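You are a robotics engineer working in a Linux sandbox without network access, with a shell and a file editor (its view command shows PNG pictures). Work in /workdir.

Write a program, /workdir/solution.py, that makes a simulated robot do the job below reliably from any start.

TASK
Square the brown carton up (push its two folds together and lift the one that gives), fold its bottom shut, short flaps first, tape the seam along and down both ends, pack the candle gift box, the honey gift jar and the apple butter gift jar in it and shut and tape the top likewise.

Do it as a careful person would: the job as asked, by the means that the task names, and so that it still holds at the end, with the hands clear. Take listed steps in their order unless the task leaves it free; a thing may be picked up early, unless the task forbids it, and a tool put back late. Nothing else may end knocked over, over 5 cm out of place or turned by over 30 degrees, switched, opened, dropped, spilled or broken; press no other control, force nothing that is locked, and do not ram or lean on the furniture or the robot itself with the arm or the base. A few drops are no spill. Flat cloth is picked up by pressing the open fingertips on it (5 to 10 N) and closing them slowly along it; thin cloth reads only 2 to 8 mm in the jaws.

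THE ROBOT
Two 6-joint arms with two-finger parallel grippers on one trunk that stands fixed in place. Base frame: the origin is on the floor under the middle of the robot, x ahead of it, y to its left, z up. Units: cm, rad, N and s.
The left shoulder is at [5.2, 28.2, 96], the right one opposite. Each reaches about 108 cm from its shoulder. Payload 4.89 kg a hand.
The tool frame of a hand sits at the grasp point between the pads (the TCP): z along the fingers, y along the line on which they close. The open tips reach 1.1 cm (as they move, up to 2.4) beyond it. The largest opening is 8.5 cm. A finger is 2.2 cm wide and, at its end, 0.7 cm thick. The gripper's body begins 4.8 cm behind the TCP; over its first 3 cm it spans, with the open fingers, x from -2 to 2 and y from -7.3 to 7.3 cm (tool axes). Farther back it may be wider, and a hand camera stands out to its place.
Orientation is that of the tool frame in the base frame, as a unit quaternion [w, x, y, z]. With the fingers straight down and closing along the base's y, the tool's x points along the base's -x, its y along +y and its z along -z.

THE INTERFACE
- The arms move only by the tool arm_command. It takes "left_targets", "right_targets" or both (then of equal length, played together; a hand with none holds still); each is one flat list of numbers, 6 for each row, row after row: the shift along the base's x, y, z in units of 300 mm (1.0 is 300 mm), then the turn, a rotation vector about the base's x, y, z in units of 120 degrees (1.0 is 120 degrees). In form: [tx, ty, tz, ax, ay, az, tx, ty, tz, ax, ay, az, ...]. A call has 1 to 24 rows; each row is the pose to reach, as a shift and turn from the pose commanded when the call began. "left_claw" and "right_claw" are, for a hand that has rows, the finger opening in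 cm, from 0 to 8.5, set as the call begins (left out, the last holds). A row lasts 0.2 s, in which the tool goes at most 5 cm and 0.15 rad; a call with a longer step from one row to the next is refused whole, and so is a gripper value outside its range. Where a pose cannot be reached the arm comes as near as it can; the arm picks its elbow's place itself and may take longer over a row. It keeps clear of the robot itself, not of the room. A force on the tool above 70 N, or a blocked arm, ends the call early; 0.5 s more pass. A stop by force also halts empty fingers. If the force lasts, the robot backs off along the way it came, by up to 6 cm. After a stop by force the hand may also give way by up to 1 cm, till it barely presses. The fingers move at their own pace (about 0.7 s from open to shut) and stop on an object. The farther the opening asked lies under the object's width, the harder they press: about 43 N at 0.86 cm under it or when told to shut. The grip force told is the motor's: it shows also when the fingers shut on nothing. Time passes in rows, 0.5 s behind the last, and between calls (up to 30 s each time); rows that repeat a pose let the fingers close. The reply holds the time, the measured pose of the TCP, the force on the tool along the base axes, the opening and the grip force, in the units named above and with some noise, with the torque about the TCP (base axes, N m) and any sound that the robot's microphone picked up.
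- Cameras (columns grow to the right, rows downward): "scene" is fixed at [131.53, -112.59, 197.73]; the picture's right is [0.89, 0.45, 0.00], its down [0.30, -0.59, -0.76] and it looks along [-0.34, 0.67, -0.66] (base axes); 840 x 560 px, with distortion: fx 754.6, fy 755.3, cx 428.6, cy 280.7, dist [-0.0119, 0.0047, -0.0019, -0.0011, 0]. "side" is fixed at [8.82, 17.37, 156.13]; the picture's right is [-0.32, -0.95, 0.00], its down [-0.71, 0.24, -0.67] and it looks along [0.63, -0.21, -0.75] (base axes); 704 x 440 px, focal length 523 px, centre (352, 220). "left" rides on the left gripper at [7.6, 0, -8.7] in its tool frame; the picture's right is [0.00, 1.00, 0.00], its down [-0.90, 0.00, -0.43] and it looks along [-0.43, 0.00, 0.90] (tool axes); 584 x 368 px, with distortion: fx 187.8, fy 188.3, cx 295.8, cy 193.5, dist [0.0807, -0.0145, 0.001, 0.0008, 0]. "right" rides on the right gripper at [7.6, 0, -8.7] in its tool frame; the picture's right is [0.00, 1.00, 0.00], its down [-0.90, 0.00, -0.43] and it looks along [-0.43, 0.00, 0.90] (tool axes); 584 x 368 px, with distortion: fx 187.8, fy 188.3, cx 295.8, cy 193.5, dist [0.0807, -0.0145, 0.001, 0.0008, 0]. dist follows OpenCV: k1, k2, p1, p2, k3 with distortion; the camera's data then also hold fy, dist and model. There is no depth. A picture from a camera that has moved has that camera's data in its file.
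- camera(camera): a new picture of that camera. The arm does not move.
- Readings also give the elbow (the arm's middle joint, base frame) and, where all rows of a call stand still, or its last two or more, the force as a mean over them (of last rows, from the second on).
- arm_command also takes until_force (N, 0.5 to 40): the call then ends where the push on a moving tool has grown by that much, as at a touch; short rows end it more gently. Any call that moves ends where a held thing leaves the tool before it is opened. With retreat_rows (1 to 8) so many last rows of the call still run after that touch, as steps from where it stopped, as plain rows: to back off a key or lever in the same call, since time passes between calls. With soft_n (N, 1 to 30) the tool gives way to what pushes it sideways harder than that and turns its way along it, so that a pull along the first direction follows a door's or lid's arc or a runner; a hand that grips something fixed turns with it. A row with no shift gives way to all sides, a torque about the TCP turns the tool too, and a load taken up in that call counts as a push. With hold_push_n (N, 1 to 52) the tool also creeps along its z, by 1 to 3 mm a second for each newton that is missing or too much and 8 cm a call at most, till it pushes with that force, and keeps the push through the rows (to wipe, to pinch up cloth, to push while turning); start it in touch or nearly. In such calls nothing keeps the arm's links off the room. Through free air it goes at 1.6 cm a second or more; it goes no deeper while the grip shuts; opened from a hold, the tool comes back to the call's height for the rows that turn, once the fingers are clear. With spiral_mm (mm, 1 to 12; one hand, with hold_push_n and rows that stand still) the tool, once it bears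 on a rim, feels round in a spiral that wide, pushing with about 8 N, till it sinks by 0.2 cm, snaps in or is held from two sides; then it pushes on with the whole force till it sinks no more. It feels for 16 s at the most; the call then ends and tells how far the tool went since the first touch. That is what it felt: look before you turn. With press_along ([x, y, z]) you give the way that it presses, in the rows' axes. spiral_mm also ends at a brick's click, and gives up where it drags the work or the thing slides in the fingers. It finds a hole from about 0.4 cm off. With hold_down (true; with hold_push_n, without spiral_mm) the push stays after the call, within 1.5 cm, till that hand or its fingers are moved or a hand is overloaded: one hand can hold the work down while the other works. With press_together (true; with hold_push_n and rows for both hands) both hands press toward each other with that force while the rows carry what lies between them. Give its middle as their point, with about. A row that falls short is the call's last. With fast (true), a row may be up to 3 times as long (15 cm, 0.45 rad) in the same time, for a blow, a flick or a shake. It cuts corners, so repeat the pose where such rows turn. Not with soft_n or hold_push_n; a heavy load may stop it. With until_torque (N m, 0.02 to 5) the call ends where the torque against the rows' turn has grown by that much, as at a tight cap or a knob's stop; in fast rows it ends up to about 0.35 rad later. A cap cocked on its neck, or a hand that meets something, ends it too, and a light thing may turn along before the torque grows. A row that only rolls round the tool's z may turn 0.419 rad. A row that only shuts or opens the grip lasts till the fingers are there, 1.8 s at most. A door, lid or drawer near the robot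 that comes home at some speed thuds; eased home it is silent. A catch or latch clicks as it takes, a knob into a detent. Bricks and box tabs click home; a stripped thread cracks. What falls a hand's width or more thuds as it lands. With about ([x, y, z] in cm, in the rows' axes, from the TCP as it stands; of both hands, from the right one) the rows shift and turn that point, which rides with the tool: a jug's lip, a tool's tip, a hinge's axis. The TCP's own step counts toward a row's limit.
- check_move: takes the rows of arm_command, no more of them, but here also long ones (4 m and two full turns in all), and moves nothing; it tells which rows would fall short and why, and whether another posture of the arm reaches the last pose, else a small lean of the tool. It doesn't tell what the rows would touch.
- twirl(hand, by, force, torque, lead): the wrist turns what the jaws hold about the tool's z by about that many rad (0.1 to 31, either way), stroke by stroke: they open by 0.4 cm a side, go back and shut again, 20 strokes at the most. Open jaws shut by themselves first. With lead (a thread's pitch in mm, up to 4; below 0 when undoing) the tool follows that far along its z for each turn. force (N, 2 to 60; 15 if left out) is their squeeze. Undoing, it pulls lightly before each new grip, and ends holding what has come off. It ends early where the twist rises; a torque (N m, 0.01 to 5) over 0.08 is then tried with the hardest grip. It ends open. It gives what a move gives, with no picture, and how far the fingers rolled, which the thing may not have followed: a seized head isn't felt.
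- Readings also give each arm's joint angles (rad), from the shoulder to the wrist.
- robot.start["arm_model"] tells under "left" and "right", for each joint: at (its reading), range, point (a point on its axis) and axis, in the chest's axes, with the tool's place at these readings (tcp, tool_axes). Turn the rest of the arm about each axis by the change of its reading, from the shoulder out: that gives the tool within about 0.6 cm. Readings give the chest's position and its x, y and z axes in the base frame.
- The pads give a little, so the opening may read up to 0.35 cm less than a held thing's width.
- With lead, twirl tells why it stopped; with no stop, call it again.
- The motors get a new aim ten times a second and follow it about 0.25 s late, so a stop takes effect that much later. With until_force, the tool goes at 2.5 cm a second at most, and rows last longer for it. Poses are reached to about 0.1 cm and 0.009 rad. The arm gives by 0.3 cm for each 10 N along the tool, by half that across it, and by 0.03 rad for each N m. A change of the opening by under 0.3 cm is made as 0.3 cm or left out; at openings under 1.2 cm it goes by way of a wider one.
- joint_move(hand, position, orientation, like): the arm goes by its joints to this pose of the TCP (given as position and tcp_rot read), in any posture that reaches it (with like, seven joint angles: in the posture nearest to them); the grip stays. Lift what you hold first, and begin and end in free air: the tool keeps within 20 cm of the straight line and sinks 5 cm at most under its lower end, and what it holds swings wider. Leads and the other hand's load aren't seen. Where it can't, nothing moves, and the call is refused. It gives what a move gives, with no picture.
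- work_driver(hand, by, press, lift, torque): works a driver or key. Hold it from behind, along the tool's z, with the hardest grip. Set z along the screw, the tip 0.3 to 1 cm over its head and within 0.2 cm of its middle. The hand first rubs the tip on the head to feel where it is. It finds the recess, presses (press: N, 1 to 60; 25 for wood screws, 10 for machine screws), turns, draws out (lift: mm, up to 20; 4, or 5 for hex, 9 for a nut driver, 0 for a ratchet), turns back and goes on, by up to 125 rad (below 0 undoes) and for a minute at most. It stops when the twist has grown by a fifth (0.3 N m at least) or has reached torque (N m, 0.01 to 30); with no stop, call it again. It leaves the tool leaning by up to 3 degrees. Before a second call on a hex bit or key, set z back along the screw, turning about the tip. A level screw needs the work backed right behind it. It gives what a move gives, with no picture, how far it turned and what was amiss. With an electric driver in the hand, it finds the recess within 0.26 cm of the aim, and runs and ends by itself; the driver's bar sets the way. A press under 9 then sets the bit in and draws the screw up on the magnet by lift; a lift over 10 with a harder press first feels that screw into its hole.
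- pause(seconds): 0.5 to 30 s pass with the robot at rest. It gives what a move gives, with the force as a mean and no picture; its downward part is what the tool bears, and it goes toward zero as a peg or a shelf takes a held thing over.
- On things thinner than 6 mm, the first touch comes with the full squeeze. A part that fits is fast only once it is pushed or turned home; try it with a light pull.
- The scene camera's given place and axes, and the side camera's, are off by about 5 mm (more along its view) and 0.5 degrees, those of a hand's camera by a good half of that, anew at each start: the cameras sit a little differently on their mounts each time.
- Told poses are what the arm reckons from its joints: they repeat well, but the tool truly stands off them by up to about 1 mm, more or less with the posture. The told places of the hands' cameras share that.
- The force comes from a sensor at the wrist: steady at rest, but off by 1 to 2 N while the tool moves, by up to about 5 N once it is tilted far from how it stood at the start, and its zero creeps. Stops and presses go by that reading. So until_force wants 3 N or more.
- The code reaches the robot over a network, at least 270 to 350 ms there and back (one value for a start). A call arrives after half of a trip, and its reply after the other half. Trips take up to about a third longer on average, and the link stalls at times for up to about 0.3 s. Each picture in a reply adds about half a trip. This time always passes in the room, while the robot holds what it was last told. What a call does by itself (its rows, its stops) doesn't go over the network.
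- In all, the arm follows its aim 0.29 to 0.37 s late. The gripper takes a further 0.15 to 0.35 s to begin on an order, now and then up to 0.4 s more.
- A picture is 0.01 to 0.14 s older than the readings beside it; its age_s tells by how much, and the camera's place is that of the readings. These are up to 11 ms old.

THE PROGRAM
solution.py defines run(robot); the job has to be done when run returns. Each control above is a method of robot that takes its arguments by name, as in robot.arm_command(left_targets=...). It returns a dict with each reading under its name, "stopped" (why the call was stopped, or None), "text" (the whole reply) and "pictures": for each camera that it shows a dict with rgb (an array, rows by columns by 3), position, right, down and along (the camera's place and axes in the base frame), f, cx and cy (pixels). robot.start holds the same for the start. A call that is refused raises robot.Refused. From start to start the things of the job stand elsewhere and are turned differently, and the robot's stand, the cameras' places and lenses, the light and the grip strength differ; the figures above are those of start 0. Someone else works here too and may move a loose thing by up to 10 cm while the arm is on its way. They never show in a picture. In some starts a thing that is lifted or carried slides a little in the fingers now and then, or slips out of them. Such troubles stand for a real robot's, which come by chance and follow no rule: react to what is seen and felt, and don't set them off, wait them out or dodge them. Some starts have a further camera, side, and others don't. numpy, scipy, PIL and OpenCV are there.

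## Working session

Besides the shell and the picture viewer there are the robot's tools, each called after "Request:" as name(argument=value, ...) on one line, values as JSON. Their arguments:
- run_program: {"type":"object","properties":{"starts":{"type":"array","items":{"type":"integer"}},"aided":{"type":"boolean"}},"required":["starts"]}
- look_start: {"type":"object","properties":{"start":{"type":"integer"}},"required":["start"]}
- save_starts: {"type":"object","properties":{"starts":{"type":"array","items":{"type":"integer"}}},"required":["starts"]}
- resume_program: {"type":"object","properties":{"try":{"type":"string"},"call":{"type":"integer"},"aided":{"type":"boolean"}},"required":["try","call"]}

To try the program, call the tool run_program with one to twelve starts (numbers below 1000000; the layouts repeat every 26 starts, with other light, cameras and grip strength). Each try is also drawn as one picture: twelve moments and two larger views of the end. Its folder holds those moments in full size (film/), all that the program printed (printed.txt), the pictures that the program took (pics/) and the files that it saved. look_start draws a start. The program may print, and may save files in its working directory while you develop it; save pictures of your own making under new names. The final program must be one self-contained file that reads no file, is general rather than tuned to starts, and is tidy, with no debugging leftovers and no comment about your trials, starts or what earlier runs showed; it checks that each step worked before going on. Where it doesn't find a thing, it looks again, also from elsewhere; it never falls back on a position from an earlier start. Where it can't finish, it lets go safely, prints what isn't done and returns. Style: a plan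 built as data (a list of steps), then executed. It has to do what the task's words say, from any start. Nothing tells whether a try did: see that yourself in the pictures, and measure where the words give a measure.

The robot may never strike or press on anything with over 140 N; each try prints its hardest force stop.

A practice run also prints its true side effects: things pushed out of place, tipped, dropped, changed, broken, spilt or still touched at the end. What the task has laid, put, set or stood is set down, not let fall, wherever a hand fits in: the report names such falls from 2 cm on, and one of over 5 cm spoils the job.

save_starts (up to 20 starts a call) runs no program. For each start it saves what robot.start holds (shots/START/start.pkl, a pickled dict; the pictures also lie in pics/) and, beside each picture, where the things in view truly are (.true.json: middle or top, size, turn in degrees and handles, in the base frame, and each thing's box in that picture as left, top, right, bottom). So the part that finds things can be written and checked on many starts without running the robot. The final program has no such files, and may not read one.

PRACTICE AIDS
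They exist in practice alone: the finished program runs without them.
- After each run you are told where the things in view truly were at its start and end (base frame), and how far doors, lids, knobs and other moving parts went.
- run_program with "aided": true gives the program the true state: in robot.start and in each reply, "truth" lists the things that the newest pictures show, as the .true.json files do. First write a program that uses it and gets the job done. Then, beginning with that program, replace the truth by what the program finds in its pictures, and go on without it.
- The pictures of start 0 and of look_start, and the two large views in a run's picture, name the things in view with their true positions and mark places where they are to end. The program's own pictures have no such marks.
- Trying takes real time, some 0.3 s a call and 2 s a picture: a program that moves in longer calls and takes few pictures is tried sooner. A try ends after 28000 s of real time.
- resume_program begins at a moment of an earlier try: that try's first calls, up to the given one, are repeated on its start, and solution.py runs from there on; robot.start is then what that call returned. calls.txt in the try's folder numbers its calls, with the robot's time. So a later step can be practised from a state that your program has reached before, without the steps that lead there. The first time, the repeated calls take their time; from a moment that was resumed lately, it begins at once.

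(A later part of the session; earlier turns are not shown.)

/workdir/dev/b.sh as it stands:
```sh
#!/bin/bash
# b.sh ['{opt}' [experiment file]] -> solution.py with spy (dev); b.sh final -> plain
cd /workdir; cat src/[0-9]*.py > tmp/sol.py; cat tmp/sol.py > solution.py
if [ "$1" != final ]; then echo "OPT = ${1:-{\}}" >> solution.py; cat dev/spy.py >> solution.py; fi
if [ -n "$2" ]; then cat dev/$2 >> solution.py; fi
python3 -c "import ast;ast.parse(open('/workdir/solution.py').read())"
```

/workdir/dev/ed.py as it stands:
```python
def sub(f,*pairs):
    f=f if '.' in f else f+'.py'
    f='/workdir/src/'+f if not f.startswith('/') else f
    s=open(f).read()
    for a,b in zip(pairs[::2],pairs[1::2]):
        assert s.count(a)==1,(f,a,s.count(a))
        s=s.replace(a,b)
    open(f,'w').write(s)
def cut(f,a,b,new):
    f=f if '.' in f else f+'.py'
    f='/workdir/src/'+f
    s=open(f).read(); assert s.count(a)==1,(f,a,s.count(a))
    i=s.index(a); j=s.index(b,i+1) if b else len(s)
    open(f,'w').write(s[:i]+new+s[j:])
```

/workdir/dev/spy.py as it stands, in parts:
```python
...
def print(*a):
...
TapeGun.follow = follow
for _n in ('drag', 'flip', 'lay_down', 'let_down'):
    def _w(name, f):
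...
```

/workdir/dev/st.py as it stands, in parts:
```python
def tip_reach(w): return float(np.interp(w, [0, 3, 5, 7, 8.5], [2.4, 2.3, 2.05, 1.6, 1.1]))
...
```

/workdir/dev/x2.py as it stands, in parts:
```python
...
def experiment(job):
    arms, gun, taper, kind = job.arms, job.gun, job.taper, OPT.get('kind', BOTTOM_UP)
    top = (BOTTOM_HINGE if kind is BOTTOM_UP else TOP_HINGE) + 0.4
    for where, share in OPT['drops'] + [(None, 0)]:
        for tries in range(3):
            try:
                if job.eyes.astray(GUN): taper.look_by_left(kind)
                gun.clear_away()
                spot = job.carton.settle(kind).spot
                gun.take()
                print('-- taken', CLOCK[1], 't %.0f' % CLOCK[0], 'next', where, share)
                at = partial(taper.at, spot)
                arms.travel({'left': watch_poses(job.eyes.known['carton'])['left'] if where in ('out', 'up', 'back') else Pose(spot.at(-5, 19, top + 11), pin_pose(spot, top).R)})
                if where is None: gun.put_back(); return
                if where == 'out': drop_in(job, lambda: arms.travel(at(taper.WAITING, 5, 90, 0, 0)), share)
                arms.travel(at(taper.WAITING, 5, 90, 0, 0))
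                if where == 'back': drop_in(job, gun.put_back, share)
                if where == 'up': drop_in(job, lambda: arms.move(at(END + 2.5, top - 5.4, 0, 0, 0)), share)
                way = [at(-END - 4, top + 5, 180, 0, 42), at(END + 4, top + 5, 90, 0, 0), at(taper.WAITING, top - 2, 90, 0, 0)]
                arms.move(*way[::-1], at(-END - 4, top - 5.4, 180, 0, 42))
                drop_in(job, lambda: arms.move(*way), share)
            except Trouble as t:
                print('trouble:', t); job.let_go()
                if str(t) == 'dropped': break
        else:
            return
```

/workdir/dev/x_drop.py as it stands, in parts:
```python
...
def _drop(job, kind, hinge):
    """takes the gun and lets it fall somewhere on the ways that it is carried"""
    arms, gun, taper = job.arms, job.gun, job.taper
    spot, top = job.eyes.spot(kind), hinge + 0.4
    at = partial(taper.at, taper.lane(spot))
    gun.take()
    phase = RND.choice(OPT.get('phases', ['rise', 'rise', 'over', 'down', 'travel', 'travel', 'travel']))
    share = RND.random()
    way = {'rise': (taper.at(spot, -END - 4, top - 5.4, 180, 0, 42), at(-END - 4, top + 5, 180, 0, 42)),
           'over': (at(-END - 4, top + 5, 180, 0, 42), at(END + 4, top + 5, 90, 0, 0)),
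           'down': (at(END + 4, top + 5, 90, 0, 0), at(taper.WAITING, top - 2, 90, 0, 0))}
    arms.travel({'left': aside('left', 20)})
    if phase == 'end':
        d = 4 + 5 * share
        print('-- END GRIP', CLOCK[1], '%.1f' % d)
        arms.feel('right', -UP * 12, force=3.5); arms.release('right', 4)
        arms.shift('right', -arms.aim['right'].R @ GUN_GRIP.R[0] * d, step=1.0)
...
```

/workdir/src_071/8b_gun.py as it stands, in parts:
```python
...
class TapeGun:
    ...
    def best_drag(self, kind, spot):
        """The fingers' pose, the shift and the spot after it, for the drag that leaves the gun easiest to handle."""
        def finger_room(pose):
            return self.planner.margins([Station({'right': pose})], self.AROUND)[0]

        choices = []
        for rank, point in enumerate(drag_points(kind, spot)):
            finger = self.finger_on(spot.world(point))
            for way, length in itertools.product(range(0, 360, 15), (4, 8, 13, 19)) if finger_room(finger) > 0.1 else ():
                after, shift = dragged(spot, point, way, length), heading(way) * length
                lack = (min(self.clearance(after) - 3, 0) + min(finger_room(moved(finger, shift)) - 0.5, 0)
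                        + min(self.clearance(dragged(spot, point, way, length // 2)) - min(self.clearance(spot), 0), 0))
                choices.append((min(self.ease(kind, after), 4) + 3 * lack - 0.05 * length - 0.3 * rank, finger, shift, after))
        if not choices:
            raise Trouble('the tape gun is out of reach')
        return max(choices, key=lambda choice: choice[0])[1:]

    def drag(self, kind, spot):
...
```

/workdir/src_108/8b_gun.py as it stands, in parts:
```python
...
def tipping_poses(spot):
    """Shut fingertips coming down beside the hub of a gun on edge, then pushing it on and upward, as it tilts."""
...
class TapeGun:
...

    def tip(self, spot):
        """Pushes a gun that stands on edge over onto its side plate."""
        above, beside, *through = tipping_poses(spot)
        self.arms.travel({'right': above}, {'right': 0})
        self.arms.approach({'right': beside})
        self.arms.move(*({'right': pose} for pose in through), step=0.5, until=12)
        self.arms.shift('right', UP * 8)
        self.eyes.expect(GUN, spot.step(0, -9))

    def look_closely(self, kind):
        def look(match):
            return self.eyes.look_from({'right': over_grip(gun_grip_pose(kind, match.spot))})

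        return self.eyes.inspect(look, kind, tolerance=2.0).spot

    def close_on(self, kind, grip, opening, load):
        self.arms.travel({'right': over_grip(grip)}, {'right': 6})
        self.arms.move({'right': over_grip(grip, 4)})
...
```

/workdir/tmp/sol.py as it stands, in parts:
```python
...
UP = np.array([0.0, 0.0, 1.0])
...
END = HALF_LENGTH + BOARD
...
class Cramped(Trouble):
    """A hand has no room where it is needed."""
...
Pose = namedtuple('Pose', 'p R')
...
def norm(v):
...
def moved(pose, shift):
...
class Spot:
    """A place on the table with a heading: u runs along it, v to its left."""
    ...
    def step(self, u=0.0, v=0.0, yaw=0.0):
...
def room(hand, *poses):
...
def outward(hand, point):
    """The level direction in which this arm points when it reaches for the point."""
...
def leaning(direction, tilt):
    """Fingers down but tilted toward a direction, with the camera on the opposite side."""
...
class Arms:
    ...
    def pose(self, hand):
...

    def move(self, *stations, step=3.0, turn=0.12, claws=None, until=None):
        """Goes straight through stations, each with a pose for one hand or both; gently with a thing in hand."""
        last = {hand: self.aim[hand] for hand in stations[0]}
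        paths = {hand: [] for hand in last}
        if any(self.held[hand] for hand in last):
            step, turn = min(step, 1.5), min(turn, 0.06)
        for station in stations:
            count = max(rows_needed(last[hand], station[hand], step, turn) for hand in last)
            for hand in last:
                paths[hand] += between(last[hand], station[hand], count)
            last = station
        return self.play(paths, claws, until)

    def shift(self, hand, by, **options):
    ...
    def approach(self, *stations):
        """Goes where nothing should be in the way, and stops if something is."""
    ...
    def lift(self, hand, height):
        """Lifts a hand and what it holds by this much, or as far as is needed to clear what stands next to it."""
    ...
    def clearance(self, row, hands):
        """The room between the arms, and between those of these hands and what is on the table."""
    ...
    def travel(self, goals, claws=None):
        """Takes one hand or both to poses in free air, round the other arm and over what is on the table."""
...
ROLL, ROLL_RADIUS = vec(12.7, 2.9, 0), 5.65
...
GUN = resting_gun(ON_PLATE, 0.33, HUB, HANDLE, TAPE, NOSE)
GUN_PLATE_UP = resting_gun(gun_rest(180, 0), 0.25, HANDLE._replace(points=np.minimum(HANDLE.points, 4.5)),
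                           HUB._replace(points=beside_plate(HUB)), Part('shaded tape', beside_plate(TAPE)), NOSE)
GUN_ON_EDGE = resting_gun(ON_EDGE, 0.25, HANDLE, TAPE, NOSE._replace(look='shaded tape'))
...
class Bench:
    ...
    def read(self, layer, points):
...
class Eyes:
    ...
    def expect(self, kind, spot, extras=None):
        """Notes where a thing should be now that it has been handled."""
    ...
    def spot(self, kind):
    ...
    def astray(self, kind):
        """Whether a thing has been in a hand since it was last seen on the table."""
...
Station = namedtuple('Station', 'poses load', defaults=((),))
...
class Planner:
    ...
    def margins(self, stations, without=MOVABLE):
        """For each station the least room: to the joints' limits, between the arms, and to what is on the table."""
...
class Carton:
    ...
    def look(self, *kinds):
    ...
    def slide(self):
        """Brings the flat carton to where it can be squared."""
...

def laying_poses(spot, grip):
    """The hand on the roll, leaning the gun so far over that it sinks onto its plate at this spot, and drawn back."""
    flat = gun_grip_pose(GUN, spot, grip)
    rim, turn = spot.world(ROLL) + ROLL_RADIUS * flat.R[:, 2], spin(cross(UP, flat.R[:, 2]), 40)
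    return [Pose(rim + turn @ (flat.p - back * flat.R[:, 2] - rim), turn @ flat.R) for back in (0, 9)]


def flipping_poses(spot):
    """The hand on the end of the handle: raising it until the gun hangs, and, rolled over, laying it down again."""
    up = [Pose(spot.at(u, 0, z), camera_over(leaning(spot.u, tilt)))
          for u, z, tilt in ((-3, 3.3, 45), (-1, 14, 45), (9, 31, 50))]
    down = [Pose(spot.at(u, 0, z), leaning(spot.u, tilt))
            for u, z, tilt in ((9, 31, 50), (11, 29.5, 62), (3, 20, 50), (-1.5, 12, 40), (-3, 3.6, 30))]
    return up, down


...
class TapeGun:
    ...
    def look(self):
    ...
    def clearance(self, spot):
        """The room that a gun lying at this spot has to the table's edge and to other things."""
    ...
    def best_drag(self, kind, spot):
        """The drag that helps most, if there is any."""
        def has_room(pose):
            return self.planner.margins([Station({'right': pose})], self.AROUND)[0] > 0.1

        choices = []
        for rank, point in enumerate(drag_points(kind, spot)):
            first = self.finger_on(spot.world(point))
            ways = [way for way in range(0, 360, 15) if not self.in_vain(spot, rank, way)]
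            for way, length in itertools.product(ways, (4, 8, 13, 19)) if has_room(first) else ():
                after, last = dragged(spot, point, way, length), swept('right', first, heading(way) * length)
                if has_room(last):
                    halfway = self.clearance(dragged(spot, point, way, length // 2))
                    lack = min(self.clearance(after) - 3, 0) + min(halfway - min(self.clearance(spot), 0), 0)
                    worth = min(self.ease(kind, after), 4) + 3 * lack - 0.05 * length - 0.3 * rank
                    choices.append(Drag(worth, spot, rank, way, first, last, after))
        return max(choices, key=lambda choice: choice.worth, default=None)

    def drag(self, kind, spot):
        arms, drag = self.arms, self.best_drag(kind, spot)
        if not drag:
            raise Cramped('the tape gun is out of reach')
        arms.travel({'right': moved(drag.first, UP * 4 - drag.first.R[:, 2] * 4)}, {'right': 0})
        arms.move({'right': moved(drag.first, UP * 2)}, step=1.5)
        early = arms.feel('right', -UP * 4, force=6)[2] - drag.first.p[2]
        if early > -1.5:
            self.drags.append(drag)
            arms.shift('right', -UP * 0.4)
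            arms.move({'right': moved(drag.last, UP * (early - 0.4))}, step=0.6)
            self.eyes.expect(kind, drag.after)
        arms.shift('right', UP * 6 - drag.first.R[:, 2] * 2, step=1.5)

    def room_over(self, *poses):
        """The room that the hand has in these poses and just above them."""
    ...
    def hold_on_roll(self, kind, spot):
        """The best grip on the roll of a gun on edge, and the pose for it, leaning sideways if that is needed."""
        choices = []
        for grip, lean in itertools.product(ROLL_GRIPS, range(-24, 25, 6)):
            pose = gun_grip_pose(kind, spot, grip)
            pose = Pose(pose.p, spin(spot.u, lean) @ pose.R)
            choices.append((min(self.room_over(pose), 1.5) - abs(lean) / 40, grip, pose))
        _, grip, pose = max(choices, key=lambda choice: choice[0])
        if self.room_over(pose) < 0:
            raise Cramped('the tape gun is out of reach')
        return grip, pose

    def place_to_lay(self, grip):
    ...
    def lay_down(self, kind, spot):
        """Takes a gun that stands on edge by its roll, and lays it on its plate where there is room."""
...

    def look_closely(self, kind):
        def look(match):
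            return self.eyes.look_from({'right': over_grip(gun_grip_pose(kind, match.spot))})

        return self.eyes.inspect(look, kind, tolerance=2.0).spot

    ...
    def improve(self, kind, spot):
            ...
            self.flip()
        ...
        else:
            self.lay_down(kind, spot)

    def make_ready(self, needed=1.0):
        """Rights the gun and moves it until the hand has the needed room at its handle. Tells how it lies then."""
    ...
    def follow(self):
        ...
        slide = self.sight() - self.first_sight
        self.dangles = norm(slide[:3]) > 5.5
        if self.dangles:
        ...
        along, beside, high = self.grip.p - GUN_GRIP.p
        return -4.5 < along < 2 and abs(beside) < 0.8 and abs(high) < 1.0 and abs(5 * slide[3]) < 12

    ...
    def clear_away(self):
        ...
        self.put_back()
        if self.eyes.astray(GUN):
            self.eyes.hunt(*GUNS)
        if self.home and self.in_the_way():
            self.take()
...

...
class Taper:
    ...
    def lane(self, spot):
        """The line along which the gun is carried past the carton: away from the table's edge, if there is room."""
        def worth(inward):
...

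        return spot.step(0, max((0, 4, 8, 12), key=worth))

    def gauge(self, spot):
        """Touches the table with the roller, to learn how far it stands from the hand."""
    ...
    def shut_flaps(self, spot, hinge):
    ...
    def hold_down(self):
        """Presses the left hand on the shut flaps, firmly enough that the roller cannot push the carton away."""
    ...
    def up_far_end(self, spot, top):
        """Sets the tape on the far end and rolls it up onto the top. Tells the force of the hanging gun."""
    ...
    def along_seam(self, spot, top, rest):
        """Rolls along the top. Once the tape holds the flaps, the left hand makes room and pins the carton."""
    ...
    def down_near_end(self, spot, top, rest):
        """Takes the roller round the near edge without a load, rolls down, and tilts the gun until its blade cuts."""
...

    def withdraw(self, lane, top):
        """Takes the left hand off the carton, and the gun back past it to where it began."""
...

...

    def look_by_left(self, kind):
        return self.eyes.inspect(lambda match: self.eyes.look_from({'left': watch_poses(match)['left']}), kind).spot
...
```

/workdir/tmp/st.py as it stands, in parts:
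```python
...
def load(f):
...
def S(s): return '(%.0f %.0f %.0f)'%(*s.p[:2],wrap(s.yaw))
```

View /workdir/tmp/a.png

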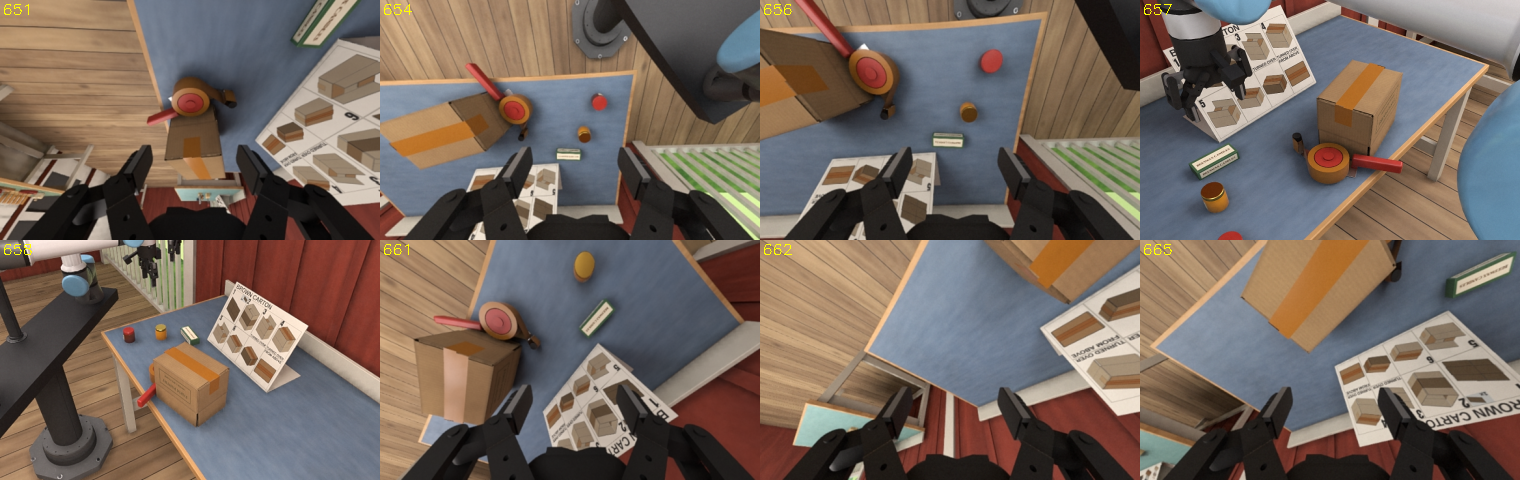

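```bash
cd /workdir; python3 - <<'EOF'
import sys; sys.path.insert(0,'dev')
from ed import *
g='8b_gun'
sub(g,"def flipping_poses(spot):",'''def tipping_poses(spot, side):
    """Shut fingertips coming down on one side of a gun on edge, then pushing it on and upward, as it tilts."""
    points = [spot.at(ROLL[0], side * v, z) for v, z in ((8, 16), (8, 8.3), (4, 8.3), (0, 10.4), (-5, 10.4))]
    for tilt in range(0, 56, 5):
        R = leaning(outward('right', points[1]), tilt)
        poses = [Pose(point - R[:, 2] * tip_reach(0), R) for point in points]
        if room('right', *poses) > 2.5:
            break
    return poses


def flipping_poses(spot):''')
sub(g,"""        _, grip, pose = max(choices, key=lambda choice: choice[0])
        if self.room_over(pose) < 0:
            raise Cramped('the tape gun is out of reach')
        return grip, pose
""","""        return max(choices, key=lambda choice: choice[0])[1:]
""")
sub(g,'''    def look_closely(self, kind):''','''    def tip(self, spot):
        """Pushes a gun that stands on edge over, to the side where there is more room."""
        def worth(side):
            stations = [Station({'right': pose}) for pose in tipping_poses(spot, side)]
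            return min(self.planner.margins(stations, self.AROUND).min(), self.clearance(spot.step(0, -9 * side)))

        side = max((1, -1), key=lambda side: min(worth(side), 2))
        if worth(side) < 0:
            raise Cramped('the tape gun is out of reach')
        above, beside, *through = tipping_poses(spot, side)
        self.arms.travel({'right': above}, {'right': 0})
        self.arms.approach({'right': beside})
        self.arms.move(*({'right': pose} for pose in through), step=0.5, until=12)
        self.arms.lift('right', 6)
        self.eyes.expect(GUN if side > 0 else GUN_PLATE_UP, spot.step(0, -9 * side))

    def look_closely(self, kind):''')
sub(g,"""        else:
            self.lay_down(kind, spot)
""","""        elif self.room_over(self.hold_on_roll(kind, spot)[1]) > 0:
            self.lay_down(kind, spot)
        else:
            self.tip(spot)
""")
sub(g,"""            for way, length in itertools.product(ways, (4, 8, 13, 19)) if has_room(first) else ():""",
"""            lengths = (4, 8, 13, 19) if has_room(first) and has_room(poised(first)) else ()
            for way, length in itertools.product(ways, lengths):""")
sub(g,"arms.travel({'right': moved(drag.first, UP * 4 - drag.first.R[:, 2] * 4)}, {'right': 0})","arms.travel({'right': poised(drag.first)}, {'right': 0})")
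sub(g,"def laying_poses(spot, grip):",'''def poised(pose):
    """The pose from which the fingertips come down on a point."""
    return moved(pose, UP * 4 - pose.R[:, 2] * 4)


def laying_poses(spot, grip):''')
sub(g,"self.dangles = norm(slide[:3]) > 5.5","self.dangles = norm(slide[:3]) > 5.5 or abs(5 * slide[3]) > 25")
sub(g,"abs(5 * slide[3]) < 12","abs(5 * slide[3]) < 8")
sub(g,'''"""The line along which the gun is carried past the carton: away from the table's edge, if there is room."""''','''"""The line on which the gun waits beyond the carton: away from the table's edge, if there is room."""''')
sub(g,"max((0, 4, 8, 12), key=worth)","max((0, 4, 8), key=worth)")
cut(g,"    def withdraw(self","    def look_by_left",'''    def withdraw(self, spot, lane, top):
        """Takes the left hand off the carton, and the gun back over it, without lingering, to where it began."""
        self.arms.shift('left', UP * 4, step=1.0)
        self.arms.shift('left', spot.v * 12 + UP * 6)
        self.arms.move(self.at(spot, -END - 4, top + 5, 180, 0, 42), self.at(spot, END + 4, top + 5, 90, 0, 0),
                       self.at(lane, self.WAITING, top - 2, 90, 0, 0), self.at(lane, self.WAITING, 5, 90, 0, 0),
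                       gently=False)

    def lay_strip(self, kind, spot, hinge):
        lane, top = self.lane(spot), hinge + 0.4
        self.gauge(lane)
        self.shut_flaps(spot, hinge)
        self.hold_down()
        rest = self.up_far_end(spot, top)
        self.along_seam(spot, top, rest)
        self.down_near_end(spot, top, rest)
        self.eyes.expect(kind, spot, (90, 90, 90, 90))
        self.withdraw(spot, lane, top)

''')
sub(g,"""        if self.eyes.astray(GUN):
            self.look_by_left(kind)
""","""        if self.eyes.astray(GUN):
            self.carton.look(kind)
""")
sub('2_arms',"def move(self, *stations, step=3.0, turn=0.12, claws=None, until=None):","def move(self, *stations, step=3.0, turn=0.12, claws=None, until=None, gently=True):",
"if any(self.held[hand] for hand in last):","if gently and any(self.held[hand] for hand in last):")
s=open('dev/spy.py').read()
s=s.replace("'lay_down', 'let_down'):","'lay_down', 'let_down', 'tip'):")
open('dev/spy.py','w').write(s)
sub('/workdir/dev/x_drop.py',"""    at = partial(taper.at, taper.lane(spot))
""","""    lane = taper.lane(spot)
    def at(u, *rest): return taper.at(lane if u == taper.WAITING else spot, u, *rest)
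""","taper.at(spot, -END - 4, top - 5.4","at(-END - 4, top - 5.4")
EOF
grep -n "look_by_left" src/*.py; dev/b.sh final; cat > tmp/t71.py <<'EOF'
from st import *
for run,(x,y,yaw) in (('119_start5',(102.2,-20.8,144)),('119_start7',(99.6,-25.7,163)),('119_start20',(101.2,-30.2,152)),('119_start24',(83.7,-8.3,116))):
    fs=sorted(glob.glob('/workdir/runs/%s/state_*.pkl'%run),key=lambda f:int(f.split('_')[-1][:-4]))
    j=load(fs[-1]); L=[l for l in open('/workdir/runs/%s/log.txt'%run) if 'gun-edge' in l]
    if not L: continue
    x,y,yaw=map(float,L[-1].split()[3:6]); s=Spot(x,y,yaw); g=j.gun; j.eyes.expect(GUN_ON_EDGE,s)
    print(run,S(s),'roll',round(g.room_over(g.hold_on_roll(GUN_ON_EDGE,s)[1]),1))
    for side in (1,-1):
        after=s.step(0,-9*side); k=GUN if side>0 else GUN_PLATE_UP; d=g.best_drag(k,after)
        print('  ',side,j.planner.margins([Station({'right':p}) for p in tipping_poses(s,side)],g.AROUND).round(1),'clear %.1f'%g.clearance(after),S(after),d and (round(d.worth,1),S(d.after)))
EOF
cd tmp; python3 t71.py
```

```text
src/8b_gun.py:581:    def look_by_left(self, kind):
src/8b_gun.py:592:        if not self.look_by_left(kind).near(spot, 1.5, 3):
119_start5 (110 -25 146) roll -4.1
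   1 [9.4 3.7 2.1 3.7 2.6] clear 8.5 (115 -18 146) (2.4, '(93 -14 83)')
   -1 [ 3.1 -0.8  1.   2.1  3.8] clear 7.8 (105 -33 146) (np.float64(-2.4), '(95 -21 88)')
119_start7 (108 -28 162) roll -4.2
   1 [ 9.3 10.7  8.9  6.7  4.1] clear 4.5 (111 -20 162) (2.4, '(94 -18 75)')
   -1 [ 3.9  5.1  6.6  9.1 10.9] clear 1.0 (105 -37 162) (np.float64(-8.5), '(99 -38 96)')
119_start20 (109 -34 153) roll -4.1
   1 [10.9  8.1  8.1  7.4  4.3] clear 6.5 (113 -26 153) (np.float64(-16.3), '(104 -27 120)')
   -1 [3.9 3.7 5.5 6.5 8.2] clear 14.0 (105 -42 153) (np.float64(1.2), '(93 -45 74)')
```

```bash
cd /workdir; python3 - <<'EOF'
import sys; sys.path.insert(0,'dev')
from ed import *
g='8b_gun'
cut(g,"    def tip(self, spot):","    def look_closely",'''    def tip(self, spot):
        """Pushes a gun that stands on edge over, to the side from which it can best be dragged on."""
        choices = []
        for side, kind in ((1, GUN), (-1, GUN_PLATE_UP)):
            poses, after = tipping_poses(spot, side), spot.step(0, -9 * side)
            margins = self.planner.margins([Station({'right': pose}) for pose in poses], self.AROUND)
            if min(*margins, self.clearance(after)) > 0:
                drag = self.best_drag(kind, after)
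                choices.append((drag.worth if drag else -math.inf, poses, kind, after))
        if not choices:
            raise Cramped('the tape gun is out of reach')
        _, (above, beside, *through), kind, after = max(choices, key=lambda choice: choice[0])
        self.arms.travel({'right': above}, {'right': 0})
        self.arms.approach({'right': beside})
        self.arms.move(*({'right': pose} for pose in through), step=0.5, until=12)
        self.arms.lift('right', 6)
        self.eyes.expect(kind, after)

''')
EOF
dev/b.sh '{"drops": (4,0), "until": "lay the carton on its side", "seed": 6, "phases": ["rise","over","down","down","down","end"]}' x_drop.py
```

```text
(no output)
```

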